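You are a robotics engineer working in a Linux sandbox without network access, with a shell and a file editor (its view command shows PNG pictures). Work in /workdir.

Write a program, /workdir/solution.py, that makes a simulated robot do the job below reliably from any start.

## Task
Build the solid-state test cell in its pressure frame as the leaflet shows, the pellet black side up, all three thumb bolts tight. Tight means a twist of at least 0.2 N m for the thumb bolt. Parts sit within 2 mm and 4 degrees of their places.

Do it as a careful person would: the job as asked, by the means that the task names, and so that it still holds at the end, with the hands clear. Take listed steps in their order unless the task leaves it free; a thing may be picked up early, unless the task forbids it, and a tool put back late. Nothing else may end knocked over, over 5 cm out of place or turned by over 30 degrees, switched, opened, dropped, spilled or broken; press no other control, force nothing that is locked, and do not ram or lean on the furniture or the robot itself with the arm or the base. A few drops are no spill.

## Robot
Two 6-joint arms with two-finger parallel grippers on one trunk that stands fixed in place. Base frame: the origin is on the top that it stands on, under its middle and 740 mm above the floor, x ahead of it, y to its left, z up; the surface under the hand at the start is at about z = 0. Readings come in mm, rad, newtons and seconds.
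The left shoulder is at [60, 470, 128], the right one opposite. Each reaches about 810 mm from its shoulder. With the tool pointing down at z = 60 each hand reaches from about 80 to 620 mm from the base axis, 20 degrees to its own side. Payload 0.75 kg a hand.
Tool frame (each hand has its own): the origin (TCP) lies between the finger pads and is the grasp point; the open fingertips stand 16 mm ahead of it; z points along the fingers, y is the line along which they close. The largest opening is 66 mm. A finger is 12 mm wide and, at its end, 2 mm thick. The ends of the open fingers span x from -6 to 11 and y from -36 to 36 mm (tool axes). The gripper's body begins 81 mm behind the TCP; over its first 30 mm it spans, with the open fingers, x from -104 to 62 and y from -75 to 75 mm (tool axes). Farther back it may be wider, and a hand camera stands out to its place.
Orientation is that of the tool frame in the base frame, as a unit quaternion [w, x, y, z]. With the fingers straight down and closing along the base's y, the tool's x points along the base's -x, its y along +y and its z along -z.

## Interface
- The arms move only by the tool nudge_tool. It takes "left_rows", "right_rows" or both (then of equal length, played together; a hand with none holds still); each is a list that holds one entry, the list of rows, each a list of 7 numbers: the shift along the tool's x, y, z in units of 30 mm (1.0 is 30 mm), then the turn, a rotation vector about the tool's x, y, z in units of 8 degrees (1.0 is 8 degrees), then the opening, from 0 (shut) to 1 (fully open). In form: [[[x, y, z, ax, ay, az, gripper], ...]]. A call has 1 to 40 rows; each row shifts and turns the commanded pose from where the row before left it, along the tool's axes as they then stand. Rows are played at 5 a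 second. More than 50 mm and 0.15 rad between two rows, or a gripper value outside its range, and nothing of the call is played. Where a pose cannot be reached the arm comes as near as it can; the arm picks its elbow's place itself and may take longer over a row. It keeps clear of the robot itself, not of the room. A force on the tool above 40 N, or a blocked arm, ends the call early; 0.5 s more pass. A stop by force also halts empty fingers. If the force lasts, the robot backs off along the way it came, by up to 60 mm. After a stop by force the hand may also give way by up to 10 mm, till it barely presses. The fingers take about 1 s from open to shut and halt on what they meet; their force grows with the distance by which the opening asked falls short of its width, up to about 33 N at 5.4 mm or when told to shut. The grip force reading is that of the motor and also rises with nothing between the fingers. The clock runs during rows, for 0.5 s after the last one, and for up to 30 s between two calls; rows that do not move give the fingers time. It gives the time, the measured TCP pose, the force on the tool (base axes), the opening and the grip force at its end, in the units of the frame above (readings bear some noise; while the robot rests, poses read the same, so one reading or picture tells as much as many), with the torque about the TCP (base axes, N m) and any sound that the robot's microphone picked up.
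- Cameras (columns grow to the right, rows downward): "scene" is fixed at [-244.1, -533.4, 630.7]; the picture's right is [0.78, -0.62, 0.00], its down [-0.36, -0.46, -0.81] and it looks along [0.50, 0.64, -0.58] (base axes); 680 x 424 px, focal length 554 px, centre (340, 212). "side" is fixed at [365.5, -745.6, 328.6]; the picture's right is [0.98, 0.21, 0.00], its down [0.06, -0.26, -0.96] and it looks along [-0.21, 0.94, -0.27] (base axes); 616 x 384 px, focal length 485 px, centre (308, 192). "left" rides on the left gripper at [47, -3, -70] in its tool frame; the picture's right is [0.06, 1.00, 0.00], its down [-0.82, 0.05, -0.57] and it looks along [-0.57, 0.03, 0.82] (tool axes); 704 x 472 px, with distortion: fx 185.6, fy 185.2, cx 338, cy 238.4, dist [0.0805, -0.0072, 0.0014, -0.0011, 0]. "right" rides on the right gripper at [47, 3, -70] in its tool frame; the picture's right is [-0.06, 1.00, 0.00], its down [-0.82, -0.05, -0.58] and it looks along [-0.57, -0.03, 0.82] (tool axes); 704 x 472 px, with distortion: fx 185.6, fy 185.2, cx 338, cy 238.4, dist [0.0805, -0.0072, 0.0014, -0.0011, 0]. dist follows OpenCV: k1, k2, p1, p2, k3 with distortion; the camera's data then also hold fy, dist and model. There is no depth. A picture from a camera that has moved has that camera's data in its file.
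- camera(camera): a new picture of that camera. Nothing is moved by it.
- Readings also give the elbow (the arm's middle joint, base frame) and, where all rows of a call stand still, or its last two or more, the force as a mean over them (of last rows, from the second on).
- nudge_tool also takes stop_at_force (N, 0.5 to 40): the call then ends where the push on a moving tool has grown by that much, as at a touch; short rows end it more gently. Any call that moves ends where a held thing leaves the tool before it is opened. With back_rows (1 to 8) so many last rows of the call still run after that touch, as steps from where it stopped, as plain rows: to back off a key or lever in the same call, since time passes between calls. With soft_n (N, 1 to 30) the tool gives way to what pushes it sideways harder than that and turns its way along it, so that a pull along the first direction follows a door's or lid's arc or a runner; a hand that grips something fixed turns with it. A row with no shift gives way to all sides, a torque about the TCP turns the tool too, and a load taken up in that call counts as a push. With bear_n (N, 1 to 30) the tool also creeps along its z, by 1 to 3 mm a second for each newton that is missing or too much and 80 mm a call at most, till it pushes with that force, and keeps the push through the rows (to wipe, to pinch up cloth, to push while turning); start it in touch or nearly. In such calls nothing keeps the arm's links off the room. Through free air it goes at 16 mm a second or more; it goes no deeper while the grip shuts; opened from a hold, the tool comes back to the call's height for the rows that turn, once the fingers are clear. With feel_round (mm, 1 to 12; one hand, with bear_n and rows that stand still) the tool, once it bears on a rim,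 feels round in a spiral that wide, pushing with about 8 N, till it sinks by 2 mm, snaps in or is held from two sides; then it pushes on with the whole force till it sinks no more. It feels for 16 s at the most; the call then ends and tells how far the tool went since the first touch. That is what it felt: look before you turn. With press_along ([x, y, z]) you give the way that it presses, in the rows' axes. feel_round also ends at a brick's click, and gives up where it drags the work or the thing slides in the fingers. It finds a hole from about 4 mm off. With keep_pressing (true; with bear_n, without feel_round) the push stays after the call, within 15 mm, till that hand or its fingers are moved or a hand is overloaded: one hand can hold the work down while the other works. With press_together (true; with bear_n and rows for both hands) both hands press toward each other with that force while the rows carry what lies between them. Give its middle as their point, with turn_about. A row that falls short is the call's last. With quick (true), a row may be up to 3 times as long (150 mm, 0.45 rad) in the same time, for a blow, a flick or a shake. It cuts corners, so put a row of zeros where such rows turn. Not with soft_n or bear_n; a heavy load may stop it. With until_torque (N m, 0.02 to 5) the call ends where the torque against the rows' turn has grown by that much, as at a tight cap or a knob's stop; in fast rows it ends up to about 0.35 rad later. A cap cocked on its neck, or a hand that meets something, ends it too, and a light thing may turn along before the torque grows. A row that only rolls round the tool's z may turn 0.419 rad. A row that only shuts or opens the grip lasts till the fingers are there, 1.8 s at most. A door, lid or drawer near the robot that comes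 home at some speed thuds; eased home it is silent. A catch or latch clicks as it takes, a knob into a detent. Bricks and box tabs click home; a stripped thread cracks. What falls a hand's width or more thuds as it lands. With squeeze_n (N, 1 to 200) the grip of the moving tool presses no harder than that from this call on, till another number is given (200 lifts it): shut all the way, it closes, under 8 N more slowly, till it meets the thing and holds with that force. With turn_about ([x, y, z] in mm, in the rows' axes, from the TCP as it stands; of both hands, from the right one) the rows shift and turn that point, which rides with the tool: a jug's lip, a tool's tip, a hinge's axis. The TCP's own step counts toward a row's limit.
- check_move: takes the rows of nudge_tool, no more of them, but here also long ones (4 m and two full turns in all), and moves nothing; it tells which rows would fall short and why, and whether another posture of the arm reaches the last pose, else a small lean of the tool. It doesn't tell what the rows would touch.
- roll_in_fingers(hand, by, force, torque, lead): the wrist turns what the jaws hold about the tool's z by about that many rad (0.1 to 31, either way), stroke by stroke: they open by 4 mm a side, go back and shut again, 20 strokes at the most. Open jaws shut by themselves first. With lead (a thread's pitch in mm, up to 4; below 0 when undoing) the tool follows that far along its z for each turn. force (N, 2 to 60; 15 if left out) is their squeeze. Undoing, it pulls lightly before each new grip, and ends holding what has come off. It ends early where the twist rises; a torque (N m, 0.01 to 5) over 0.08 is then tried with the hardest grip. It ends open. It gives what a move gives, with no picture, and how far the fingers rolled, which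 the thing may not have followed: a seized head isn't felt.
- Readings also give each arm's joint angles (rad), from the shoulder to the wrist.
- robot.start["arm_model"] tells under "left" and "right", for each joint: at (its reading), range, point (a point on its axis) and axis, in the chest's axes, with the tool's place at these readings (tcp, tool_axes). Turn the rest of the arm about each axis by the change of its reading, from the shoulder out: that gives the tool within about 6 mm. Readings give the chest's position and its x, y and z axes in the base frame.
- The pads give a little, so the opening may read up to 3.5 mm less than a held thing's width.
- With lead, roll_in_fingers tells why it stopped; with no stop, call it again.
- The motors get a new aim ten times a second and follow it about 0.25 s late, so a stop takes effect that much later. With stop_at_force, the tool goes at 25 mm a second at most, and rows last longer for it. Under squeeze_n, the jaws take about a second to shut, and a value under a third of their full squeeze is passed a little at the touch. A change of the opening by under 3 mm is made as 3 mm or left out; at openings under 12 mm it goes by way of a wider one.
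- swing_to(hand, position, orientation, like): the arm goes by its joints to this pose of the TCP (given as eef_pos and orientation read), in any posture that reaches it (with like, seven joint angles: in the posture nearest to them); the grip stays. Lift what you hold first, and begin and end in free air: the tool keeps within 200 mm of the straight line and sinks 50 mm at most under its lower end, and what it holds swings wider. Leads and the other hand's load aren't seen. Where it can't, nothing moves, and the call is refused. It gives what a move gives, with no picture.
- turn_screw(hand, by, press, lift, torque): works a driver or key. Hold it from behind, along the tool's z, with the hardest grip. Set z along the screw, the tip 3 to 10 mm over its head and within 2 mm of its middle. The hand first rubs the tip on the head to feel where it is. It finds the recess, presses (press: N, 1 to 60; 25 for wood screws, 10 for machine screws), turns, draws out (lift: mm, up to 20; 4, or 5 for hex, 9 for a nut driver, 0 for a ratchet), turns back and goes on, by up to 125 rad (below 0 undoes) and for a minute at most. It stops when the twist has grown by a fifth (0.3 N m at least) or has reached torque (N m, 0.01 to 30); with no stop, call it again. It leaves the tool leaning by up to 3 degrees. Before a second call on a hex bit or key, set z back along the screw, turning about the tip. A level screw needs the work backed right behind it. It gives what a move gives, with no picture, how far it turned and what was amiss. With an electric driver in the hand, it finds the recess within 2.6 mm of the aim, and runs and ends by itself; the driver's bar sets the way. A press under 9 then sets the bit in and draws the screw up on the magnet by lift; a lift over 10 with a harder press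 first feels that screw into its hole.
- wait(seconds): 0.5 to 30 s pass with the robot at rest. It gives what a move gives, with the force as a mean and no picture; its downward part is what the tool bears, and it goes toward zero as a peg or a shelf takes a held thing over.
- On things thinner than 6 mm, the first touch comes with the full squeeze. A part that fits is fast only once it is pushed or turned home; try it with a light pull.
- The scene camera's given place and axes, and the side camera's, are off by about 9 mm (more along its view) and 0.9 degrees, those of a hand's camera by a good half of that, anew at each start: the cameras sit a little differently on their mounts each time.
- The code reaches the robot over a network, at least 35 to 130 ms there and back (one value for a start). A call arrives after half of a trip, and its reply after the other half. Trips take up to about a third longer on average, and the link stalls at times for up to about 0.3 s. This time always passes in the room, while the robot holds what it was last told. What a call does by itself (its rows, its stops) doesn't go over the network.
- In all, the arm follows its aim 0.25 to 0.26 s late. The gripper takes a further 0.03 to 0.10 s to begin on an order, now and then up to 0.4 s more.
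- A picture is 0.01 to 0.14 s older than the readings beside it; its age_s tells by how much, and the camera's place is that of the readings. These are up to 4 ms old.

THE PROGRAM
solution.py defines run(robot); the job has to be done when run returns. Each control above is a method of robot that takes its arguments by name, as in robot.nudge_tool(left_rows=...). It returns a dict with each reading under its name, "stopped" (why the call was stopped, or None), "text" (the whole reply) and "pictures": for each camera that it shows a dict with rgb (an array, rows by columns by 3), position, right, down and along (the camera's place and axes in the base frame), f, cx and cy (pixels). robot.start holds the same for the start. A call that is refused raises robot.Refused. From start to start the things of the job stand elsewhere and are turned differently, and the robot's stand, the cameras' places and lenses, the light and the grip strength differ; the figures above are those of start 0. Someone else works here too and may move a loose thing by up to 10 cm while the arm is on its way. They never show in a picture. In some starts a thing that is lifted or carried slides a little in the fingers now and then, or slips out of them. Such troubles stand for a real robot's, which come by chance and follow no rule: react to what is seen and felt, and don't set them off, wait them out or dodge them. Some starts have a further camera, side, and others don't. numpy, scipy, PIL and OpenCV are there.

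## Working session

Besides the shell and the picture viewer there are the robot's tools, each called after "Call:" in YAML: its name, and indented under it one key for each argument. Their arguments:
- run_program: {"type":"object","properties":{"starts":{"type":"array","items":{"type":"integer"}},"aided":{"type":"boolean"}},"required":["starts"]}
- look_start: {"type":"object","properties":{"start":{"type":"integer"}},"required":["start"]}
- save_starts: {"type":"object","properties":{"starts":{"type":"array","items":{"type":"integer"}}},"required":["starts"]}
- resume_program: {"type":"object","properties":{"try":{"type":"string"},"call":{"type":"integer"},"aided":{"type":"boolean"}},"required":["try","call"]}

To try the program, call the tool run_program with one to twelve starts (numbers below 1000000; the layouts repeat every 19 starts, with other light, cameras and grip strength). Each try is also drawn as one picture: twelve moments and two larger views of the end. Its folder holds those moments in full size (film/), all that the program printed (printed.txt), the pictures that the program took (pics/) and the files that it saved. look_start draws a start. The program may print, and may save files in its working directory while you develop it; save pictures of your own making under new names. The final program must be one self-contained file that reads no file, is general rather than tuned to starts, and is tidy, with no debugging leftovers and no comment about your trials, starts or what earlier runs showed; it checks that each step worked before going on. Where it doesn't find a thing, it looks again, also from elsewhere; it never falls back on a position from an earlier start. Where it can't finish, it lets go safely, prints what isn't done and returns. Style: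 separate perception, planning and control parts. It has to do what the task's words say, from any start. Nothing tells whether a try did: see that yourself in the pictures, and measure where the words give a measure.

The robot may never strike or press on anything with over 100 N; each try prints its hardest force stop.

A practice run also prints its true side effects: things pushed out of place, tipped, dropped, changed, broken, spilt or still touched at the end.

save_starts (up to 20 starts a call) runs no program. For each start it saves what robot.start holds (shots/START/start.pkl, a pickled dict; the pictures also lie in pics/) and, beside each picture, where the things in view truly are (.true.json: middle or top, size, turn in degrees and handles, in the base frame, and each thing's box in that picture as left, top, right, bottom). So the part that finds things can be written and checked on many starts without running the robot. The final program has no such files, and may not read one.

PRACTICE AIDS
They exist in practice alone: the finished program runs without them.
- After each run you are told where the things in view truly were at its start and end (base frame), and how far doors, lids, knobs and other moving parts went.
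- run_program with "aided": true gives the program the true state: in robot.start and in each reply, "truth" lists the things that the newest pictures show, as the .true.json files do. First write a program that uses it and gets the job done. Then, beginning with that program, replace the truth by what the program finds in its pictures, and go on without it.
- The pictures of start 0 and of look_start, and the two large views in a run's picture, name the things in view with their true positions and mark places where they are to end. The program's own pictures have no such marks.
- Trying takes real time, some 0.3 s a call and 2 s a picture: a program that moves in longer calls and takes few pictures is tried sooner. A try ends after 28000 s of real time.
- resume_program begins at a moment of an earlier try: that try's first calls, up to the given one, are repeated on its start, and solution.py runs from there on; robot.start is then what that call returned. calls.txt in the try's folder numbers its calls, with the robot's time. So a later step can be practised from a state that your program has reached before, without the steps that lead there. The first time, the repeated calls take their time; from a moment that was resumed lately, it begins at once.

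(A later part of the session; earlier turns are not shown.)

```bash
cd /workdir; cat src/10_geometry.py src/20_kinematics.py src/30_picture.py
```

```text
from dataclasses import dataclass
from functools import cached_property
from itertools import islice, takewhile

import cv2
import numpy as np
from scipy.optimize import least_squares
from scipy.spatial import ConvexHull
from scipy.spatial.transform import Rotation

DEG = np.pi / 180
UP = np.array([0.0, 0.0, 1.0])


# =====================================================================
# Geometry
# =====================================================================

def rotation(vector):
    return cv2.Rodrigues(np.asarray(vector, float))[0]


def rotation_vector(matrix):
    return Rotation.from_matrix(matrix).as_rotvec()


def rot_z(angle):
    c, s = np.cos(angle), np.sin(angle)
    return np.array([[c, -s, 0.0], [s, c, 0.0], [0.0, 0.0, 1.0]])


def rot_y(angle):
    c, s = np.cos(angle), np.sin(angle)
    return np.array([[c, 0.0, s], [0.0, 1.0, 0.0], [-s, 0.0, c]])


def wrap(angle, period=2 * np.pi):
    return (angle + period / 2) % period - period / 2


def heading(angle):
    return np.array([np.cos(angle), np.sin(angle), 0.0])


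def unit(vectors):
    return vectors / (np.linalg.norm(vectors, axis=-1, keepdims=True) + 1e-12)


def at_height(point, z):
    return np.array([point[0], point[1], z], float)


def apart(a, b):
    """Distance in plan view."""
    return float(np.hypot(a[0] - b[0], a[1] - b[1]))


def tool_axes(yaw, lean=0.0):
    """The tool pointing down, its camera side facing away from yaw, its tips leaning toward yaw."""
    return rot_z(yaw) @ rot_y(np.pi - lean)


class Pose:
    """A rigid placement: position p and axes R (as columns)."""

    def __init__(self, p, R=None):
        self.p = np.array(p, float)
        self.R = np.eye(3) if R is None else R

    def __matmul__(self, other):
        return Pose(self.p + self.R @ other.p, self.R @ other.R)

    def inverse(self):
        return Pose(-self.R.T @ self.p, self.R.T)

    def apply(self, points):
        return np.asarray(points, float) @ self.R.T + self.p

    def local(self, points):
        return (np.asarray(points, float) - self.p) @ self.R

    def shifted(self, shift):
        return Pose(self.p + shift, self.R)

    def varied(self, change):
        """Shifted by change[:3] and turned in place by change[3:], both in the outer axes."""
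        return Pose(self.p + change[:3], rotation(change[3:]) @ self.R)

    def change_to(self, other):
        return np.r_[other.p - self.p, rotation_vector(other.R @ self.R.T)]

    @property
    def yaw(self):
        return float(np.arctan2(self.R[1, 0], self.R[0, 0]))

    @property
    def tilt(self):
        return float(np.arccos(min(abs(self.R[2, 2]), 1.0)))


def settled(pose, z=None):
    """The same pose standing upright, at another height if one is given."""
    return Pose(at_height(pose.p, pose.p[2] if z is None else z), rot_z(pose.yaw))


# =====================================================================
# Arm model
# =====================================================================

JOINTS = [0, 1, 3, 4, 5, 6]                 # the moving entries of the seven joint readings
TICK = 2 * np.pi / 4096                     # one encoder step
TURN_INWARD, TURN_OUTWARD = 76.0 * DEG, 64.0 * DEG   # beyond these the arm meets its own base


class Kinematics:
    """Closed-form model of one arm. Angles turn about z, y, y, z, y, z from the shoulder out."""

    def __init__(self, model, chest):
        at, axes, points = (np.array(model[key])[JOINTS] for key in ("at", "axis", "point"))
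        self.signs, frame, frames = np.ones(6), np.eye(3), []
        for i, turn in enumerate((rot_z, rot_y, rot_y, rot_z, rot_y, rot_z)):
            self.signs[i] = np.sign(axes[i] @ frame[:, 2 if turn is rot_z else 1])
            frame = frame @ turn(self.signs[i] * at[i])
            frames.append(frame)
        self.shoulder = points[1] + chest
        self.upper = frames[1].T @ (points[2] - points[1]) * [1, 0, 1]
        self.fore = np.linalg.norm(points[4] - points[2])
        self.hand = np.linalg.norm(np.array(model["tcp"]) - points[4])
        limits = np.sort(np.array(model["range"])[JOINTS] * self.signs[:, None], axis=1)
        limits[0] = (-TURN_INWARD, TURN_OUTWARD) if self.shoulder[1] > 0 else (-TURN_OUTWARD, TURN_INWARD)
        self.low, self.high = limits.T

    def chain(self, a):
        """Elbow, wrist centre, the six joint axes and the tool's pose."""
        plane = rot_z(a[0])
        fore = plane @ rot_y(a[1] + a[2])
        rolled = fore @ rot_z(a[3])
        tool = rolled @ rot_y(a[4]) @ rot_z(a[5])
        elbow = self.shoulder + plane @ rot_y(a[1]) @ self.upper
        wrist = elbow + self.fore * fore[:, 2]
        axes = np.array([UP, plane[:, 1], plane[:, 1], fore[:, 2], rolled[:, 1], tool[:, 2]])
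        return elbow, wrist, axes, Pose(wrist + self.hand * tool[:, 2], tool)

    def forward(self, a):
        return self.chain(a)[3]

    def jacobian(self, a, point):
        """Shift of a point carried by the tool, and the tool's turn, for each joint."""
        elbow, wrist, axes, _ = self.chain(a)
        pivots = np.array([self.shoulder, self.shoulder, elbow, wrist, wrist, wrist])
        return np.vstack([np.cross(axes, point - pivots).T, axes.T])

    def weight_torque(self, a):
        """Torque of the arm's own weight about each joint, in N m."""
        elbow, wrist, axes, tool = self.chain(a)
        masses = ((1, 0.8, 0.3 * self.shoulder + 0.7 * elbow), (2, 0.75, 0.4 * elbow + 0.6 * wrist),
                  (5, 0.75, tool.apply([-8.0, 0.0, -115.0])))
        pivots = np.array([self.shoulder, self.shoulder, elbow, wrist, wrist, wrist])
        torque = np.zeros(6)
        for link, mass, centre in masses:
            arm = centre - pivots[:link + 1]
            torque[:link + 1] += 9.81e-3 * mass * (axes[:link + 1, 1] * arm[:, 0] - axes[:link + 1, 0] * arm[:, 1])
        return torque

    def inverse(self, pose):
        """Joint angles with the elbow up, or None where the arm is too short."""
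        x, y, z = pose.p - self.hand * pose.R[:, 2] - self.shoulder
        reach, upper = np.sqrt(x * x + y * y + z * z), np.hypot(self.upper[0], self.upper[2])
        bend = (reach ** 2 - upper ** 2 - self.fore ** 2) / (2 * upper * self.fore)
        if abs(bend) > 0.985:
            return None
        bend, kink = np.arccos(bend), np.arctan2(self.upper[0], self.upper[2])
        rise = np.arctan2(self.fore * np.sin(bend), upper + self.fore * np.cos(bend))
        a0, a1, a2 = np.arctan2(y, x), np.arctan2(np.hypot(x, y), z) - rise - kink, bend + kink
        M = rot_y(a1 + a2).T @ rot_z(a0).T @ pose.R
        return np.array([a0, a1, a2, np.arctan2(M[1, 2], M[0, 2]), np.arccos(np.clip(M[2, 2], -1, 1)),
                         np.arctan2(M[2, 1], -M[2, 0])])

    def allows(self, a, margin=0.0):
        """Within the joint ranges and clear of the straight wrist."""
        slack = margin + np.array([0.0, 0.03, 0.03, 0.05, 0.05, 0.05])
        return a is not None and a[4] > 0.3 and bool(np.all(a >= self.low + slack) and np.all(a <= self.high - slack))


# =====================================================================
# Perception: pictures and the fitting of outlines
# =====================================================================

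EDGE_COLOURS = np.array([[0.333, 0.333, 0.333], [-1.6, 1.6, 0.0], [0.6, 0.6, -1.2]], np.float32)

# Corners of the finger on the +y side, from its pad's plane, in tool axes.
FINGER_HULL = np.array([[-1.8, 0.0, 16.0], [7.3, 0.0, 16.0], [8.0, 1.3, 16.0], [-22.0, 5.5, -42.0], [22.0, 5.5, -42.0],
                        [-22.0, 30.0, -42.0], [22.0, 30.0, -42.0], [-22.0, 7.0, -66.0], [22.0, 7.0, -66.0],
                        [-22.0, 30.0, -66.0], [22.0, 30.0, -66.0]])


def camera_pose(data):
    axes = np.array([data["right"], data["down"], data["along"]], float).T
    return Pose(data["position"], Rotation.from_matrix(axes).as_matrix())


class Picture:
    """A hand camera's picture, with the best known pose of the tool and of the camera on it."""

    def __init__(self, data, angles, tool, mount, opening):
        self.rgb = data["rgb"]
        self.size = np.array(self.rgb.shape[1::-1])
        self.focal = np.array([data["f"], data["fy"]], float)
        self.centre = np.array([data["cx"], data["cy"]], float)
        self.distortion = np.array(data["dist"], float)
        self.angles, self.tool, self.mount, self.opening = angles, tool, mount, opening
        self.colours = self.rgb.astype(np.float32) @ EDGE_COLOURS.T
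        self.colours[:, :, 0] = cv2.GaussianBlur(self.colours[:, :, 0], (0, 0), 0.5)
        self.colours[:, :, 1:] = cv2.GaussianBlur(self.colours[:, :, 1:], (0, 0), 0.9)
        self.masked = np.zeros(self.rgb.shape[:2], np.uint8)

    @property
    def camera(self):
        return self.tool @ self.mount

    def pixels(self, local):
        """Pixels of points given in the camera's axes; far outside for points out of view."""
        flat = local[..., :2] / np.maximum(local[..., 2:], 1e-3)
        x, y = flat[..., :1], flat[..., 1:]
        r2 = np.minimum(x * x + y * y, 6.0)
        k1, k2, p1, p2, _ = self.distortion
        skew = np.concatenate([2 * p1 * x * y + p2 * (r2 + 2 * x * x), p1 * (r2 + 2 * y * y) + 2 * p2 * x * y], -1)
        bent = flat * (1 + k1 * r2 + k2 * r2 * r2) + np.where(r2 < 6.0, skew, 0.0)
        return np.clip(bent * self.focal + self.centre, -5000, 5000)

    def project(self, points):
        return self.pixels(self.camera.local(points))

    def mask_fingers(self):
        self.masked[:] = 0
        for side in (1, -1):
            corners = (FINGER_HULL + [0, self.opening / 2, 0]) * [1, side, 1]
            share = np.linspace(0, 1, 7)[:, None, None, None]
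            local = self.mount.local((corners[:, None] * share + corners[None] * (1 - share)).reshape(-1, 3))
            outline = self.pixels(local[local[:, 2] > 5]).astype(np.int32)
            cv2.fillConvexPoly(self.masked, cv2.convexHull(outline), 1)
        self.masked = cv2.dilate(self.masked, np.ones((5, 5), np.uint8))

    def shows(self, pixels):
        inside = np.all((pixels > 3) & (pixels < self.size - 4), axis=-1)
        index = np.where(inside[..., None], pixels + 0.5, 0).astype(int)
        return inside & (self.masked[index[..., 1], index[..., 0]] == 0)

    def normals(self, points, tangents):
        pixels = self.project(points)
        return pixels, unit(self.project(points + 0.1 * tangents) - pixels)[..., ::-1] * [1, -1]

    def nearest_edges(self, pixels, normals, reach):
        """For each pixel, the offset along its normal to a strong edge nearby, and that edge's worth."""
        steps = np.arange(-reach - 1, reach + 1.01, 0.5)
        line = pixels[:, None] + steps[None, :, None] * normals[:, None]
        profile = sum(cv2.remap(self.colours, (line + side * normals[:, None, ::-1] * [1, -1]).astype(np.float32),
                                None, cv2.INTER_CUBIC, borderMode=cv2.BORDER_REPLICATE) for side in (-1, 0, 1)) / 3
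        slope = np.linalg.norm(profile[:, 2:] - profile[:, :-2], axis=2)
        slope /= 0.5 * profile[:, :, 0].mean(axis=1, keepdims=True) + 40
        before, here, after = slope[:, :-2], slope[:, 1:-1], slope[:, 2:]
        offsets = steps[2:-2] + np.clip(0.25 * (before - after) / np.minimum(before - 2 * here + after, -1e-9), -1, 1)
        strength = np.where((here >= before) & (here > after), here, 0.0)
        best = (np.minimum(strength, 0.3) * np.exp(-(offsets / reach) ** 2)).argmax(axis=1)
        rows = np.arange(len(best))
        return offsets[rows, best], np.clip((strength[rows, best] - 0.03) / 0.08, 0, 1)

    def best_shifts(self, pixels, normals, reach, count=1):
        """The pixel shifts at which an outline lies best on the picture's edges."""
        low = np.maximum(pixels.min(axis=0).astype(int) - reach - 6, 0)
        high = np.minimum(pixels.max(axis=0).astype(int) + reach + 7, self.size)
        window = np.s_[low[1]:high[1], low[0]:high[0]]
        soft = cv2.GaussianBlur(self.colours[window], (0, 0), 0.9)
        scale = (self.masked[window] == 0)[:, :, None] / (4 * soft[:, :, :1] + 320)
        gx, gy = cv2.Sobel(soft, -1, 1, 0) * scale, cv2.Sobel(soft, -1, 0, 1) * scale
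        xx, xy, yy = (np.pad((a * b).sum(axis=2), reach + 1) for a, b in ((gx, gx), (gx, gy), (gy, gy)))
        score = np.zeros((2 * reach + 1, 2 * reach + 1), np.float32)
        for (u, v), (nx, ny) in zip(np.round(pixels).astype(int) - low + 1, normals):
            near = np.s_[v:v + 2 * reach + 1, u:u + 2 * reach + 1]
            across = np.abs(nx * nx * xx[near] + 2 * nx * ny * xy[near] + ny * ny * yy[near])
            along = np.abs(xx[near] + yy[near] - across)
            score += np.clip(np.sqrt(across) - np.sqrt(along), -0.02, 0.07)
        rows, columns = np.nonzero(score == cv2.dilate(score, np.ones((5, 5), np.uint8)))
        order = np.argsort(-score[rows, columns])[:count]
        return np.c_[columns[order], rows[order]] - reach


class Fit:
    """A pose found in a picture. support: the share of the expected outline that lies on edges."""

    def __init__(self, pose, support=0.0, points=0, information=None):
        self.pose, self.support, self.points, self.information = pose, support, points, information


def visible_outline(picture, shape, pose, blockers=()):
    eye = picture.camera.p
    points, tangents = shape.outline(pose.local(eye))
    points, tangents = pose.apply(points), tangents @ pose.R.T
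    seen = picture.shows(picture.project(points))
    for other, place in blockers:
        seen &= ~other.hides(place.local(points), place.local(eye), -1.0)
    return points[seen], tangents[seen]


def refine_pose(picture, shape, start, expected, doubt, blockers, reaches):
    """Draws an outline onto the nearby edges. doubt: covariance of the pose about the expected one."""
    pose, prior = start, np.linalg.inv(doubt)
    for reach in reaches:
        points, tangents = visible_outline(picture, shape, pose, blockers)
        if len(points) < 8:
            return Fit(pose)
        pixels, normals = picture.normals(points, tangents)
        offsets, worth = picture.nearest_edges(pixels, normals, reach)
        edges, own = pixels + normals * offsets[:, None], pose.local(points)
        slopes = np.stack([((picture.project(points + 0.1 * axis) - pixels) * normals).sum(axis=1) / 0.1
                           for axis in np.eye(3)], axis=1)
        jacobian = np.c_[slopes, np.cross(points - pose.p, slopes)]
        for round_ in range(4):
            errors = ((picture.project(pose.apply(own)) - edges) * normals).sum(axis=1)
            weights = worth / (1 + (errors / max(0.8, 0.6 * reach * 0.7 ** round_)) ** 2) ** 2 / 0.6 ** 2
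            information = jacobian.T @ (jacobian * weights[:, None])
            pull = jacobian.T @ (weights * errors) + prior @ expected.change_to(pose)
            pose = pose.varied(-np.linalg.solve(information + prior, pull))
    agreed = float((worth * np.exp(-(errors / 0.9) ** 4)).sum())
    return Fit(pose, agreed / len(points), len(points), information)


def fit_pose(picture, shape, expected, doubt, search=0.0, blockers=(), tries=3):
    """Finds a shape within about search mm of where it is expected."""
    doubt = np.diag(np.square(doubt)) if np.ndim(doubt) == 1 else doubt
    points, tangents = visible_outline(picture, shape, expected, blockers)
    if len(points) < 8:
        return Fit(expected)
    if not search:
        return refine_pose(picture, shape, expected, expected, doubt, blockers, (3, 2, 2))
    pixels, normals = picture.normals(points, tangents)
    middle = points.mean(axis=0)
    slopes = np.array([picture.project(middle + axis) - picture.project(middle) for axis in np.eye(3)]).T
    spread = doubt[:3, :3] @ slopes.T @ np.linalg.inv(slopes @ doubt[:3, :3] @ slopes.T + 1e-3 * np.eye(2))
    reach = int(np.clip(search * np.abs(slopes).max(), 3, 60))
    fits = [refine_pose(picture, shape, expected.shifted(spread @ shift), expected, doubt, blockers,
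                        (6, 4, 3, 2, 2) if shape.radius > 40 else (3, 2, 2))
            for shift in picture.best_shifts(pixels, normals, reach, tries)]
    return max(fits, key=lambda fit: fit.support * min(1.0, fit.points / (0.7 * len(points))))
```

```bash
cd /workdir; cat src/40_shapes.py src/45_parts.py
```

```text
# =====================================================================
# Perception: shapes of the parts (mm; each stands on its origin)
# =====================================================================

def circle(radius, z, centre=(0.0, 0.0), spacing=2.0):
    count = max(16, int(2 * np.pi * radius / spacing))
    angles = np.arange(count) * 2 * np.pi / count
    out = np.c_[np.cos(angles), np.sin(angles), np.zeros(count)]
    return at_height(centre, z) + radius * out, np.cross(UP, out)


def segment(a, b, spacing=2.0):
    a, b = np.array(a, float), np.array(b, float)
    count = max(1, int(np.linalg.norm(b - a) / spacing))
    return a + (b - a) * ((np.arange(count) + 0.5) / count)[:, None], np.tile(unit(b - a), (count, 1))


def joined(curves):
    return np.vstack([c[0] for c in curves]), np.vstack([c[1] for c in curves])


def sight_lines(points, eye, low, high):
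    """Ends of the stretch of each line of sight that runs between two heights, and whether there is one."""
    rise = eye[2] - points[:, 2]
    rise = np.where(np.abs(rise) < 1e-6, 1e-6, rise)
    shares = np.sort(np.clip((np.array([[low], [high]]) - points[:, 2]) / rise, 0, 1), axis=0)
    first, last = (points[:, :2] + (eye - points)[:, :2] * share[:, None] for share in shares)
    return first, last, shares[1] > shares[0] + 1e-9


class Turned:
    """A round part made of tubes (inner radius, outer radius, bottom, top), with rims (radius, z) that show."""

    def __init__(self, tubes, rims, flanks=()):
        self.tubes, self.flanks = tubes, flanks
        self.radius = max(tube[1] for tube in tubes)
        self.height = max(tube[3] for tube in tubes)
        self.edges = joined([circle(radius, z, spacing=min(2.0, radius / 5)) for radius, z in rims])

    def outline(self, eye):
        curves = [self.edges]
        for radius, low, high in self.flanks:
            if np.hypot(eye[0], eye[1]) > radius + 3:
                half = np.arccos(radius / np.hypot(eye[0], eye[1]))
                for side in (half, -half):
                    foot = radius * heading(np.arctan2(eye[1], eye[0]) + side)
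                    curves.append(segment(at_height(foot, low), at_height(foot, high), 2.5))
        points, tangents = joined(curves)
        seen = ~self.hides(points, eye, 0.7)
        return points[seen], tangents[seen]

    def distance(self, flat):
        return np.linalg.norm(flat, axis=1) - self.radius

    def hides(self, points, eye, slack):
        hidden = np.zeros(len(points), bool)
        for inner, outer, low, high in self.tubes:
            first, last, passes = sight_lines(points, eye, low + 0.1 * slack, high - 0.1 * slack)
            way = last - first
            share = np.clip(-(first * way).sum(axis=1) / ((way * way).sum(axis=1) + 1e-9), 0, 1)
            nearest = np.linalg.norm(first + way * share[:, None], axis=1)
            farthest = np.maximum(np.linalg.norm(first, axis=1), np.linalg.norm(last, axis=1))
            hidden |= passes & (nearest < outer - slack) & ((farthest > inner + slack) | (inner == 0))
        return hidden

    @cached_property
    def surface(self):
        return np.vstack([circle(outer, z, spacing=5.0)[0] for _, outer, low, high in self.tubes
                          for z in np.linspace(low, high, int((high - low) / 8) + 2)])


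class Slab:
    """A convex plate with rounded corners, known by the outline of its top and by marks on it."""

    def __init__(self, corners, rounding, height, marks=(), knob=None):
        self.corners, self.rounding, self.height, self.knob = np.array(corners, float), rounding, height, knob
        self.radius = np.linalg.norm(self.corners, axis=1).max() + rounding
        ways = unit(np.roll(self.corners, -1, axis=0) - self.corners)
        self.outward = ways[:, ::-1] * [1, -1]
        curves = list(marks)
        for i, corner in enumerate(self.corners):
            out, before = self.outward[i], self.outward[i - 1]
            following = self.corners[(i + 1) % len(ways)]
            curves.append(segment(at_height(corner + rounding * out, height),
                                  at_height(following + rounding * out, height), 3.0))
            points, tangents = circle(rounding, height, corner, 3.0)
            arc = unit(points[:, :2] - corner) @ unit(out + before) > out @ unit(out + before)
            curves.append((points[arc], tangents[arc]))
        self.edges = joined(curves)

    def outline(self, eye):
        if self.knob is None:
            return self.edges
        points, tangents = joined([self.edges, self.knob.outline(eye)])
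        seen = ~self.knob.hides(points, eye, 0.7)
        return points[seen], tangents[seen]

    def distance(self, flat):
        """Plan-view distance of points from the plate's edge; negative inside."""
        from_corners = flat[:, None] - self.corners
        inside = (from_corners * self.outward).sum(axis=2).max(axis=1)
        ways = np.roll(self.corners, -1, axis=0) - self.corners
        share = np.clip((from_corners * ways).sum(axis=2) / (ways * ways).sum(axis=1), 0, 1)
        outside = np.linalg.norm(from_corners - share[:, :, None] * ways, axis=2).min(axis=1)
        return np.where(inside < 0, inside, outside) - self.rounding

    def hides(self, points, eye, slack):
        first, last, passes = sight_lines(points, eye, 0.0, self.height)
        hidden = passes & (np.minimum(self.distance(first), self.distance(last)) < -slack)
        return hidden if self.knob is None else hidden | self.knob.hides(points, eye, slack)

    @cached_property
    def surface(self):
        steps = np.arange(-self.radius, self.radius, 9.0)
        grid = np.stack(np.meshgrid(steps, steps, [self.height]), axis=-1).reshape(-1, 3)
        parts = [self.edges[0][::2], self.edges[0][::2] * [1, 1, 0], grid[self.distance(grid[:, :2]) < 0]]
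        return np.vstack(parts + ([] if self.knob is None else [self.knob.surface]))


class Easel:
    """A panel that leans back, toward +x, from a foot that runs along y, with a prop behind it."""

    def __init__(self, width, length, lean):
        self.half, self.foot = np.array([0.0, width / 2, 0.0]), np.array([0.0, 0.0, 4.0])
        self.slope, self.radius = length * np.array([np.sin(lean), 0.0, np.cos(lean)]), np.hypot(width / 2, length / 2)
        self.height = self.slope[2]
        corners = self.foot + np.array([-self.half, self.half, self.slope + self.half, self.slope - self.half])
        self.edges = joined([segment(a, b, 5.0) for a, b in zip(corners, np.roll(corners, -1, axis=0))])

    def outline(self, eye):
        return self.edges

    def distance(self, flat):
        return np.max([-flat[:, 0], flat[:, 0] - self.slope[0], np.abs(flat[:, 1]) - self.half[1]], axis=0)

    def hides(self, points, eye, slack):
        normal = np.cross(self.half, self.slope)
        share = ((self.foot - points) @ normal) / ((eye - points) @ normal + 1e-9)
        crossing = points + (eye - points) * share[:, None]
        return (share > 0.02) & (share < 1) & (self.distance(crossing) < 0)

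    @cached_property
    def surface(self):
        ups = [self.foot + share * self.slope for share in np.linspace(0, 1, 24)]
        rows = [segment(up - 1.04 * self.half, up + 1.04 * self.half, 12.0)[0] for up in ups]
        props = [segment(up + side * self.half, at_height(up + side * self.half, 0.0), 15.0)[0]
                 for up in ups[1::2] for side in (0.9, -0.9)]
        return np.vstack(rows + props)


def rectangle(length, width, rounding):
    x, y = length / 2 - rounding, width / 2 - rounding
    return [(x, -y), (x, y), (-x, y), (-x, -y)]


BOLT_PLACES = [45.0 * heading(angle * DEG) for angle in (90, 210, 330)]
BASE_TOP = 21.0
PLATE_TOP = 13.6

BASE = Slab(rectangle(124.0, 124.0, 8.0), 8.0, BASE_TOP)
RECESS = Turned([(0, 20.6, 0, BASE_TOP)], [(20.6, BASE_TOP)])
SOCKET = Turned([(0, 7.8, 0, BASE_TOP)], [(7.8, BASE_TOP)])
RACK = Slab(rectangle(152.0, 80.0, 3.0), 3.0, 27.0)
TRAY = Slab(rectangle(190.0, 50.0, 3.0), 3.0, 12.0)
LEAFLET = Easel(420.0, 300.0, 30.0 * DEG)
ARM_FOOT = Turned([(0, 105, 0, 12), (0, 70, 12, 120)], [(105, 12)])
MAST_FOOT = Turned([(0, 46, 0, 45)], [(46, 30)])
PLATE = Slab([place[:2] for place in BOLT_PLACES], 14.0, PLATE_TOP, [circle(5.2, PLATE_TOP, place) for place in BOLT_PLACES],
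             Turned([(0, 9, PLATE_TOP, 28)], [(9, 28)], [(9, PLATE_TOP, 28)]))
CUP = Turned([(0, 20, 0, 10), (16.5, 20, 10, 14)], [(20, 14), (16.5, 13.4), (20, 1)], [(20, 1, 14)])
STEEL_PISTON = Turned([(0, 16, 0, 12), (0, 6.45, 12, 38)], [(15.9, 12), (6.45, 38), (15.9, 0.7)], [(6.45, 14, 38)])
RING = Turned([(6.8, 11, 0, 4)], [(11.1, 3.2), (6.76, 3.3)])
BODY = Turned([(6.7, 20, 0, 6), (6.7, 15, 6, 35.5), (11.76, 15, 35.5, 38)],
              [(15.05, 37.8), (11.76, 37.9), (6.64, 35.5), (20.15, 5.7), (20.1, 0.7)], [(15, 6, 38)])
JACKET = Turned([(15.5, 20, 0, 24)], [(19.9, 23.8), (16, 24), (19.9, 0.5)], [(20, 0, 24)])
PELLET = Turned([(0, 6.5, 0, 6)], [(6.53, 6.2), (6.58, 2.3)])
BRASS_PISTON = Turned([(0, 6.5, 0, 12), (0, 16, 12, 24)], [(16.15, 23.3), (16.1, 12.1)], [(16.1, 12, 23)])
CAP = Turned([(0, 20, 0, 14)], [(20.1, 13.7), (20, 0.7)], [(20, 1, 14)])
SLEEVE = Turned([(3.3, 7, 0, 91)], [(7, 91), (3.3, 91), (7, 0.5)], [(7, 1, 91)])
BOLT = Turned([(0, 3, 0, 109), (0, 13, 109, 119)], [(13, 119), (13, 109), (2.9, 0.5)], [(2.9, 1, 100)])


class Fingertips:
    """The edges of both fingertips that the hand's own camera sees, in tool axes."""

    radius = 60.0
    EDGES = np.array([[[15.5, 18.16, -22.0], [7.97, 1.32, 16.05]],
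                      [[7.22, 0.19, 15.76], [-1.81, 0.07, 15.57]],
                      [[-1.74, 0.02, 15.98], [-15.53, 3.83, -22.0]]])

    def __init__(self, opening):
        self.opening = opening

    def outline(self, eye):
        curves = [segment(*((edge + [0, self.opening / 2, 0]) * [1, side, 1]), 1.0)
                  for edge in self.EDGES for side in (1, -1)]
        return joined([(points[1:-1], tangents[1:-1]) for points, tangents in curves])


# =====================================================================
# The parts and what is known about them
# =====================================================================

@dataclass(frozen=True)
class Kind:
    """What is known of a part beforehand. Heights are those of its underside, in mm."""

    name: str
    shape: object
    entry: float        # where it first meets the cell
    release: float      # as deep as the fingers can take it
    seat: float         # where it ends
    tips: float         # the fingertips hold it this far above its underside
    width: float        # and it is this wide there
    squeeze: float      # N
    mate: object = None     # the shape that centres it, if that is not the base

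    @property
    def engaged(self):
        """Below this height the part has gone in."""
        return self.release + min(3.0, (self.entry - self.release) / 2)


class Kinds:
    cup = Kind("white cup", CUP, 21.0, 17.0, 17.0, 6.0, 40.0, 15.0)
    steel_piston = Kind("steel piston", STEEL_PISTON, 31.0, 27.0, 27.0, 20.0, 13.0, 20.0, CUP)
    lower_ring = Kind("lower seal ring", RING, 65.0, 39.0, 39.0, 0.8, 22.0, 3.0, STEEL_PISTON)
    body = Kind("cell body", BODY, 65.0, 43.0, 43.0, 18.0, 30.0, 15.0, STEEL_PISTON)
    jacket = Kind("steel jacket", JACKET, 81.0, 49.0, 49.0, 8.0, 40.0, 20.0, BODY)
    pellet = Kind("pellet", PELLET, 78.2, 74.8, 65.0, 3.3, 13.0, 6.0, BODY)
    upper_ring = Kind("upper seal ring", RING, 81.0, 78.5, 78.2, 2.0, 22.0, 3.0, BODY)
    brass_piston = Kind("brass piston", BRASS_PISTON, 82.5, 71.0, 71.0, 14.0, 32.0, 20.0, BODY)
    cap = Kind("black cap", CAP, 95.0, 91.0, 91.0, 4.0, 40.0, 15.0, BRASS_PISTON)
    sleeve = Kind("spacer sleeve", SLEEVE, 21.0, 15.5, 15.5, 72.0, 14.0, 20.0)
    plate = Kind("pressure plate", PLATE, 106.5, 101.0, 101.0, 17.0, 18.0, 30.0)
    bolt = Kind("thumb bolt", BOLT, 115.0, 14.3, 14.3, 110.5, 26.0, 20.0, PLATE)


CENTRE = np.zeros(3)
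LOOSE = [Kinds.plate, Kinds.cup, Kinds.cap, Kinds.body, Kinds.brass_piston, Kinds.jacket, Kinds.steel_piston]
CONTENTS = {RACK: [(Kinds.sleeve, (x, -25.0, 8.0)) for x in (-52.0, 0.0, 52.0)]
                  + [(Kinds.bolt, (x, 23.0, 3.5)) for x in (-52.0, 0.0, 52.0)],
            TRAY: [(Kinds.pellet, (-21.5, 0.0, 22.0)), (Kinds.upper_ring, (22.5, 0.0, 22.0)),
                   (Kinds.lower_ring, (68.5, 0.0, 22.0))]}
LEAFLET_STEPS = ([(kind, CENTRE) for kind in (Kinds.cup, Kinds.steel_piston, Kinds.lower_ring, Kinds.body, Kinds.jacket,
                                              Kinds.pellet, Kinds.upper_ring, Kinds.brass_piston, Kinds.cap)]
                 + [(Kinds.sleeve, place) for place in BOLT_PLACES] + [(Kinds.plate, CENTRE)]
                 + [(Kinds.bolt, place) for place in BOLT_PLACES])


class Trouble(Exception):
    """A step went wrong."""


class Missing(Trouble):
    """A part, or the base, is not where it was expected."""

    def __init__(self, what):
        super().__init__("the %s is not where it was" % ("base" if what is BASE else what.kind.name))
        self.what = what


class Thing:
    """One part, where it was last seen. Once it is fitted, its pose is kept relative to the base."""

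    def __init__(self, kind, pose, holder=None):
        self.kind, self.pose, self.holder, self.fitted = kind, pose, holder, None


class World:
    """All that is known to stand on the table."""

    MAST = np.vstack([circle(34.0, z, (-0.25 * z, 0.0), 10.0)[0] for z in range(60, 500, 15)])

    def __init__(self):
        self.base, self.things, self.fixtures = None, [], {}
        self.robot = [(MAST_FOOT, Pose(CENTRE))]

    def move_base(self, pose):
        self.base = settled(pose, 0.0)
        for thing in self.things:
            if thing.fitted is not None:
                thing.pose = self.base @ thing.fitted

    def move_holder(self, shape, pose):
        for thing in self.things:
            if thing.holder is shape:
                thing.pose = pose @ self.fixtures[shape].inverse() @ thing.pose
        self.fixtures[shape] = pose

    def fitted(self, shape):
        return [thing for thing in self.things if thing.fitted is not None and thing.kind.shape is shape]

    def solids(self, without=()):
        """Shape and pose of everything."""
        known = list(self.fixtures.items()) + ([] if self.base is None else [(BASE, self.base)])
        return (self.robot + [(shape, pose) for shape, pose in known if shape not in without]
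                + [(thing.kind.shape, thing.pose) for thing in self.things if thing not in without])

    def blockers(self, point, without=()):
        return [(shape, pose) for shape, pose in self.solids(without) if apart(pose.p, point) < shape.radius + 130]

    def cloud(self, without=()):
        return np.vstack([self.MAST] + [pose.apply(shape.surface) for shape, pose in self.solids(without)])
```

```bash
cd /workdir; cat src/50_calibration.py src/60_search.py
```

```text
# =====================================================================
# Perception: where the tool and its camera truly are
# =====================================================================

class Calibration:
    """One arm's hidden errors: joint offsets, bending under weight, and the camera's seat on the hand."""

    DOUBT = np.r_[np.full(6, 0.03), 0.002, 0.002, 0.02, 0.02, np.full(3, 5.0), np.full(3, 0.01)]
    USUAL_TORQUE = np.array([0.0, 6.0, 3.4, 0.0, 0.0, 0.0])

    def __init__(self, kinematics, nominal_mount):
        self.kinematics, self.nominal_mount = kinematics, nominal_mount
        self.values = np.zeros(len(self.DOUBT))
        self.finger_sightings, self.base_sightings = [], []

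    def deflection(self, a):
        load = self.kinematics.weight_torque(a) - self.USUAL_TORQUE
        return self.values[:6] + np.r_[0.0, self.values[6:10], 0.0] * load

    def tool(self, a):
        return self.kinematics.forward(a + self.deflection(a))

    def angles_for(self, pose):
        """The joint readings at which the tool truly has this pose, or None."""
        a = self.kinematics.inverse(pose)
        return None if a is None else a - self.deflection(a - self.values[:6])

    @property
    def mount(self):
        return self.nominal_mount.varied(self.values[10:])

    def note_fingers(self, picture, fit):
        turn = np.kron(np.eye(2), picture.tool.R)
        doubt = np.linalg.inv(turn.T @ fit.information @ turn) * 4 + np.diag(np.square([0.15] * 3 + [0.002] * 3))
        self.finger_sightings.append((picture.camera.inverse() @ fit.pose, np.linalg.cholesky(np.linalg.inv(doubt)).T))

    def note_base(self, picture, fit):
        doubt = np.linalg.inv(fit.information + 1e-6 * np.eye(6)) + reading_doubt(picture, fit.pose.p)
        self.base_sightings.append((picture.angles, picture.camera.inverse() @ fit.pose,
                                    np.linalg.cholesky(np.linalg.inv(doubt)).T))

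    def misfits(self, base):
        mount = self.mount
        parts = [weight @ Pose(np.zeros(3)).change_to(mount @ seen) for seen, weight in self.finger_sightings]
        parts += [weight @ base.change_to(self.tool(a) @ mount @ seen) for a, seen, weight in self.base_sightings]
        return [part / (1 + part @ part / 30) ** 0.25 for part in parts] + [self.values / self.DOUBT]


def reading_doubt(picture, point, shift=0.35, turn=0.002):
    """Covariance of a thing's pose that comes from the unknown rest of the camera's own pose."""
    carry = np.eye(6)
    carry[:3, 3:] = np.cross(np.eye(3), point - picture.camera.p).T
    return carry @ np.diag(np.square([shift] * 3 + [turn] * 3)) @ carry.T


def calibrate(calibrations, base):
    """Fits both arms' errors and the base's place on the table to all sightings; returns that place."""
    count = len(Calibration.DOUBT)

    def misfits(x):
        moved = base.varied(np.array([x[0], x[1], 0, 0, 0, x[2]]))
        parts = [x[:3] / [50.0, 50.0, 1.0]]
        for i, calibration in enumerate(calibrations):
            calibration.values = x[3 + i * count:3 + (i + 1) * count]
            parts += calibration.misfits(moved)
        return np.concatenate(parts)

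    x = np.concatenate([np.zeros(3)] + [c.values for c in calibrations])
    scale = np.concatenate([[5.0, 5.0, 0.02]] + [c.DOUBT for c in calibrations])
    x = least_squares(misfits, x, x_scale=scale, max_nfev=8).x
    misfits(x)
    return base.varied(np.array([x[0], x[1], 0, 0, 0, x[2]]))


def find_fingertips(picture):
    shape, doubt = Fingertips(picture.opening), [6.0] * 3 + [0.012] * 3
    picture.masked[:] = 0
    fits = [fit_pose(picture, shape, picture.tool.shifted(depth * picture.camera.R[:, 2]), doubt, 16.0, tries=2)
            for depth in (-12, -6, 0, 6, 12)]
    picture.mask_fingers()
    return max(fits, key=lambda fit: fit.support)


# =====================================================================
# Perception: searching the table
# =====================================================================

TABLE = (np.array([-170.0, -640.0]), np.array([640.0, 640.0]))


def around(point, reach):
    return point[:2] - reach, point[:2] + reach


class Chart:
    """The edges that pictures show at one height, merged into a plan view, as vectors of twice their angle."""

    CELL = 2.0

    def __init__(self, pictures, height, region):
        self.corner = region[0]
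        xs, ys = (np.arange(low, high, self.CELL) for low, high in zip(*region))
        grid = np.stack(np.meshgrid(xs, ys, [height], indexing="ij"), axis=-1)[:, :, 0]
        edges, weights = np.zeros(grid.shape[:2] + (2,), np.float32), np.zeros(grid.shape[:2], np.float32)
        for picture in pictures:
            pixels, sight = picture.project(grid), picture.camera.p - grid
            steepness = sight[..., 2] / np.linalg.norm(sight, axis=-1)
            weight = (picture.shows(pixels) * (steepness > 0.45) * steepness ** 3).astype(np.float32)
            weight = cv2.erode(weight, np.ones((3, 3), np.uint8))
            plan = cv2.remap(cv2.GaussianBlur(picture.colours, (0, 0), 0.7), pixels.astype(np.float32), None, cv2.INTER_LINEAR)
            gx, gy = (cv2.Sobel(plan, -1, *order) / (4 * plan[:, :, :1] + 320) for order in ((0, 1), (1, 0)))
            double = np.dstack([(gx * gx - gy * gy).sum(axis=2), 2 * (gx * gy).sum(axis=2)])
            strength = np.sqrt(np.linalg.norm(double, axis=2))
            edges += unit(double) * (np.minimum(strength / 0.12, 1.0) * weight)[..., None]
            weights += weight
        self.edges = edges / np.maximum(weights, 0.15)[..., None]

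    def places(self, curves, period):
        """The poses at which a flat outline, which repeats with this turn, lies best on the edges."""
        points, tangents = curves
        half = int(np.linalg.norm(points[:, :2], axis=1).max() / self.CELL) + 2
        padded = np.pad(self.edges, ((half, half), (half, half), (0, 0)))
        yaws = np.arange(0.0, period, 1.5 / half) if period else np.zeros(1)
        best, best_yaw = np.full(self.edges.shape[:2], -1.0), np.zeros(self.edges.shape[:2])
        for yaw in yaws:
            cells = np.round((points @ rot_z(yaw).T)[:, :2] / self.CELL).astype(int) + half
            double = 2 * (np.arctan2(tangents[:, 1], tangents[:, 0]) + yaw) + np.pi
            stamp = np.zeros((2 * half + 1, 2 * half + 1, 2), np.float32)
            np.add.at(stamp, tuple(cells.T), np.c_[np.cos(double), np.sin(double)] / len(points))
            score = cv2.matchTemplate(padded, stamp, cv2.TM_CCORR)
            best_yaw[score > best], best = yaw, np.maximum(best, score)
        peaks = np.argwhere((best == cv2.dilate(best, np.ones((9, 9), np.uint8))) & (best > 0.12))
        kept = []
        for cell in sorted(map(tuple, peaks), key=lambda cell: -best[cell])[:600]:
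            if len(kept) < 50 and all(apart(cell, other) > 0.4 * half for other in kept):
                kept.append(cell)
        return [Pose(at_height(self.corner + self.CELL * np.array(cell), 0.0), rot_z(best_yaw[cell])) for cell in kept]


def best_views(pictures, shape, pose, count, blockers=()):
    """The pictures that show most of a shape, largest."""
    def worth(picture):
        points, _ = visible_outline(picture, shape, pose, blockers)
        share = len(points) / len(shape.outline(pose.local(picture.camera.p))[0])
        sight = picture.camera.p - pose.p
        return (share > 0.4) * share ** 2 * sight[2] / (sight @ sight)

    rated = sorted(((worth(picture), i) for i, picture in enumerate(pictures)), reverse=True)
    return [pictures[i] for value, i in rated[:count] if value > 0]


def examine(pictures, shape, pose, turn=0.001, slack=4.0, blockers=()):
    """Fits an upright shape near a pose in several pictures at once."""
    fits = [fit_pose(picture, shape, pose, [slack, slack, 1.0, 0.003, 0.003, turn], slack, blockers, tries=1)
            for picture in pictures]
    if not fits:
        return Fit(pose)
    changes, supports = np.array([pose.change_to(fit.pose) for fit in fits]), np.array([fit.support for fit in fits])
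    change = np.average(changes, axis=0, weights=supports ** 3 + 1e-6) * [1, 1, 0, 0, 0, 1]
    agreed = supports * np.exp(-(np.linalg.norm(changes[:, :2] - change[:2], axis=1) / 6.0) ** 2)
    return Fit(pose.varied(change), float(np.sort(agreed)[-2:].mean()), max(fit.points for fit in fits))


def table_colour(picture):
    grid = np.stack(np.meshgrid(np.arange(-60.0, 420, 12), np.arange(-400.0, 400, 12), [0.0]), axis=-1).reshape(-1, 3)
    pixels = picture.project(grid)
    colours = picture.rgb[tuple(pixels[picture.shows(pixels)][:, ::-1].round().astype(int).T)] + 1.0
    if len(colours) < 20:
        return np.array([115.0, 130.0, 105.0])
    greenness = colours[:, 1] / colours[:, [0, 2]].max(axis=1) * (colours[:, 1] > 45)
    return np.median(colours[greenness >= np.median(greenness)], axis=0)


def tint(pictures, points):
    """Lightness, redness and yellowness at some points, beside those of the table."""
    found = []
    for picture in pictures:
        pixels = picture.project(points)
        pixels = pixels[picture.shows(pixels)].round().astype(int)
        if len(pixels):
            r, g, b = np.log((picture.rgb[pixels[:, 1], pixels[:, 0]] + 8.0) / (table_colour(picture) + 8.0)).T
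            found.append(np.median([(r + g + b) / 3, r - g, (r + g) / 2 - b], axis=1))
    return np.median(found, axis=0) if found else np.full(3, 9.0)


class Look:
    """How a shape shows from above: its edge at one height, and the tint, with its spread, at some points."""

    def __init__(self, shape, level, period, probe, usual, spread):
        self.shape, self.level, self.period = shape, level, period
        self.probe, self.usual, self.spread = probe[0], np.array(usual), np.array(spread)
        self.edge = tuple(part[np.abs(shape.edges[0][:, 2] - level) < 1.0] for part in shape.edges)

    def likeness(self, pictures, pose):
        excess = np.abs(tint(pictures, pose.apply(self.probe)) - self.usual) / self.spread - 0.6
        return float(np.exp(-np.square(np.maximum(excess, 0.0)).sum()))


LOOKS = {look.shape: look for look in (
    Look(BASE, BASE_TOP, 90 * DEG, circle(30, BASE_TOP), (0.0, 0.1, -0.1), (3.0, 0.15, 0.25)),
    Look(LEAFLET, 4.0, 180 * DEG, segment((30, -190, 56), (30, 190, 56)), (0.3, 0.12, -0.04), (0.6, 0.1, 0.15)),
    Look(RACK, 27.0, 180 * DEG, segment((-70, 0, 27), (70, 0, 27)), (-0.08, -0.02, -0.29), (0.4, 0.1, 0.15)),
    Look(TRAY, 12.0, 180 * DEG, segment((-85, 19, 12), (85, 19, 12)), (-0.03, -0.02, -0.29), (0.4, 0.1, 0.15)),
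    Look(PLATE, PLATE_TOP, 120 * DEG, circle(24, PLATE_TOP), (-0.05, -0.14, -0.58), (0.5, 0.2, 0.3)),
    Look(CUP, 14.0, 0.0, circle(10, 11), (0.55, 0.1, -0.08), (0.4, 0.1, 0.15)),
    Look(CAP, 14.0, 0.0, circle(12, 14), (-0.55, 0.11, -0.11), (0.6, 0.1, 0.15)),
    Look(BODY, 38.0, 0.0, circle(13.4, 38), (0.17, 0.21, 0.22), (0.4, 0.1, 0.2)),
    Look(BRASS_PISTON, 23.5, 0.0, circle(9, 24), (-0.2, 0.3, 1.0), (1.0, 0.25, 0.6)),
    Look(JACKET, 24.0, 0.0, circle(8, 22), (-0.7, 0.02, -0.02), (0.8, 0.12, 0.18)),
    Look(STEEL_PISTON, 12.0, 0.0, circle(12, 12), (0.0, 0.09, -0.1), (1.0, 0.1, 0.16)),
    Look(RING, 3.2, 0.0, circle(9, 4), (0.0, 0.8, 0.5), (0.7, 0.5, 0.5)),
    Look(PELLET, 6.2, 0.0, circle(3, 6), (-0.65, 0.13, -0.08), (0.6, 0.15, 0.2)),
    Look(SLEEVE, 91.0, 0.0, circle(5.2, 91), (0.5, 0.12, -0.05), (0.5, 0.12, 0.18)),
    Look(BOLT, 119.0, 0.0, circle(8, 119), (0.0, 0.09, -0.1), (1.2, 0.12, 0.2)))}


def recognise(pictures, shape, pose, solids, slack=4.0):
    """Examines a shape near a pose, by its outline and its colour."""
    look = LOOKS[shape]
    blockers = [(other, place) for other, place in solids if apart(place.p, pose.p) < other.radius + 100]
    views = best_views(pictures, shape, pose, 3, blockers)
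    fit = examine(views, shape, pose, 0.05 if look.period else 0.001, slack, blockers)
    fit.support *= look.likeness(views, fit.pose)
    return fit


def floor_under(point, solids):
    return max([place.p[2] + shape.height for shape, place in solids
                if shape.distance(place.local(point)[None, :2])[0] < 4.0], default=0.0)


def search(pictures, shape, region, solids, floor=0.0):
    """The best sighting of a shape that stands upright on the table, or on a known solid of this height."""
    look = LOOKS[shape]
    free = [pose.shifted(UP * floor) for pose in Chart(pictures, floor + look.level, region).places(look.edge, look.period)
            if abs(floor_under(pose.p, solids) - floor) < 2.0]
    return best_of(recognise(pictures, shape, pose, solids) for pose in free[:6])


def best_of(fits):
    return max(fits, key=lambda fit: fit.support, default=Fit(None))


def orient(pictures, pose, period, marks):
    """Of the turns that leave an outline the same, the one at which its marks (shape, place on it) show."""
    def worth(turned):
        places = [(shape, turned @ Pose(place)) for shape, place in marks]
        return sum(examine(best_views(pictures, *mark, 3), *mark, slack=2.5).support for mark in places)

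    return max((Pose(pose.p, pose.R @ rot_z(turn)) for turn in np.arange(0.0, 2 * np.pi - 0.01, period)), key=worth)


def search_leaflet(pictures, solids):
    """The foot of the leaflet is a long bright edge; its sides tell where along that line it stands."""
    look, fits = LOOKS[LEAFLET], []
    for foot in Chart(pictures, look.level, TABLE).places(look.edge, look.period)[:20]:
        foot = Pose(foot.p, foot.R @ rot_z(np.pi if foot.R[:, 0] @ foot.p < 0 else 0.0))
        if len(fits) < 9 and look.likeness(best_views(pictures, LEAFLET, foot, 3), foot) > 0.5:
            fits += [recognise(pictures, LEAFLET, foot @ Pose([0, along, 0]), solids, 25.0) for along in (0, -45, 45)]
    return best_of(fits)


def spot_base(pictures):
    """Sightings (picture, fit) of the base that agree, in pictures whose poses may be some degrees off."""
    found = []
    for picture in pictures:
        chart = Chart([picture], BASE_TOP, around(picture.camera.p, 280.0))
        for pose in chart.places(joined([BASE.edges, RECESS.edges]), 90 * DEG)[:2]:
            fit = fit_pose(picture, BASE, pose, [15.0] * 3 + [0.06] * 3, 8.0, tries=2)
            recess = fit_pose(picture, RECESS, fit.pose, [0.8] * 3 + [0.001] * 3)
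            if fit.support > 0.75 and fit.points > 90 and recess.support > 0.6 and fit.pose.tilt < 12 * DEG:
                found.append((picture, fit))
    groups = [[(picture, fit) for picture, fit in found if apart(fit.pose.p, other.pose.p) < 70] for _, other in found]
    group = max(groups, key=lambda group: sum(fit.support ** 4 * fit.points for _, fit in group), default=[])
    for _, fit in group:
        turn = fit.pose.yaw - group[0][1].pose.yaw
        fit.pose = Pose(fit.pose.p, fit.pose.R @ rot_z(wrap(turn, 90 * DEG) - turn))
    return group


def tool_doubt(tool, spreads):
    """Covariance of a pose, from spreads along and about the axes of a tool."""
    turn = np.kron(np.eye(2), tool.R)
    return turn @ np.diag(np.square(spreads)) @ turn.T


def see_loose(picture, thing, world, search):
    """Fits a part that rests upright near its known place."""
    shape, slack = thing.kind.shape, max(3.0, 0.7 * search)
    doubt = [slack, slack, 0.6, 0.001, 0.001, 0.08 if shape is PLATE else 0.001]
    return fit_pose(picture, shape, thing.pose, doubt, search, world.blockers(thing.pose.p, [thing]))


def see_held(picture, hold, world):
    """Fits the part in the fingers, which may have slid or pivoted between the pads."""
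    shape, expected = hold.kind.shape, picture.tool @ hold.pose
    blockers, spin = world.blockers(expected.p, [hold.thing]), 0.02 if shape is PLATE else 0.012
    fit = fit_pose(picture, shape, expected, tool_doubt(picture.tool, [1.0, 0.8, 0.7, 0.012, 0.012, spin]), 3.0, blockers)
    if fit.support < hold.support - 0.12:
        doubt = tool_doubt(picture.tool, [3.0, 1.0, 3.0, 0.02, 0.08, spin])
        pivot, pivoted = picture.tool.apply(PINCH), []
        for angle in (0.0, -0.1, 0.1):
            turn = rotation(picture.tool.R[:, 1] * angle)
            pivoted.append(Pose(pivot + turn @ (expected.p - pivot), turn @ expected.R))
        slid = best_of(fit_pose(picture, shape, pose, doubt, 8.0, blockers) for pose in pivoted)
        fit = slid if slid.support > fit.support + 0.1 else fit
    return fit


def in_front(picture, world, point, hold, without):
    """What may hide things near a point, the held part included."""
    if hold is None:
        return world.blockers(point, without)
    return world.blockers(point, without + [hold.thing]) + [(hold.kind.shape, picture.tool @ hold.pose)]


def see_base(picture, world, hold=None):
    """The base as it lies in this picture, or None where it is hidden. Raises Missing where it has gone."""
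    blockers = in_front(picture, world, world.base.p, hold, [BASE])
    doubt = reading_doubt(picture, world.base.p, 1.5, 0.003) + np.diag(np.square([0, 0, 0, 0, 0, 0.01]))
    fit = fit_pose(picture, BASE, world.base, doubt, 4.0, blockers)
    if fit.points > 30 and fit.support < 0.6:
        fit = fit_pose(picture, BASE, world.base, doubt + np.diag(np.square([8, 8, 0, 0, 0, 0.08])), 15.0, blockers)
    if fit.points > 60 and fit.support < 0.4:
        raise Missing(BASE)
    return fit.pose if fit.points > 30 and fit.support > 0.6 else None


def see_fitted(picture, thing, base, world, hold=None, slack=1.0):
    """Fits a part that sits in the frame, where the base has this pose."""
    shape, expected = thing.kind.shape, base @ thing.fitted
    doubt = [slack, slack, 0.3 * slack, 0.004 * slack, 0.004 * slack, 0.015 if shape is PLATE else 0.001]
    return fit_pose(picture, shape, expected, doubt, 1.0 + 1.5 * slack, in_front(picture, world, expected.p, hold, [thing]))
```

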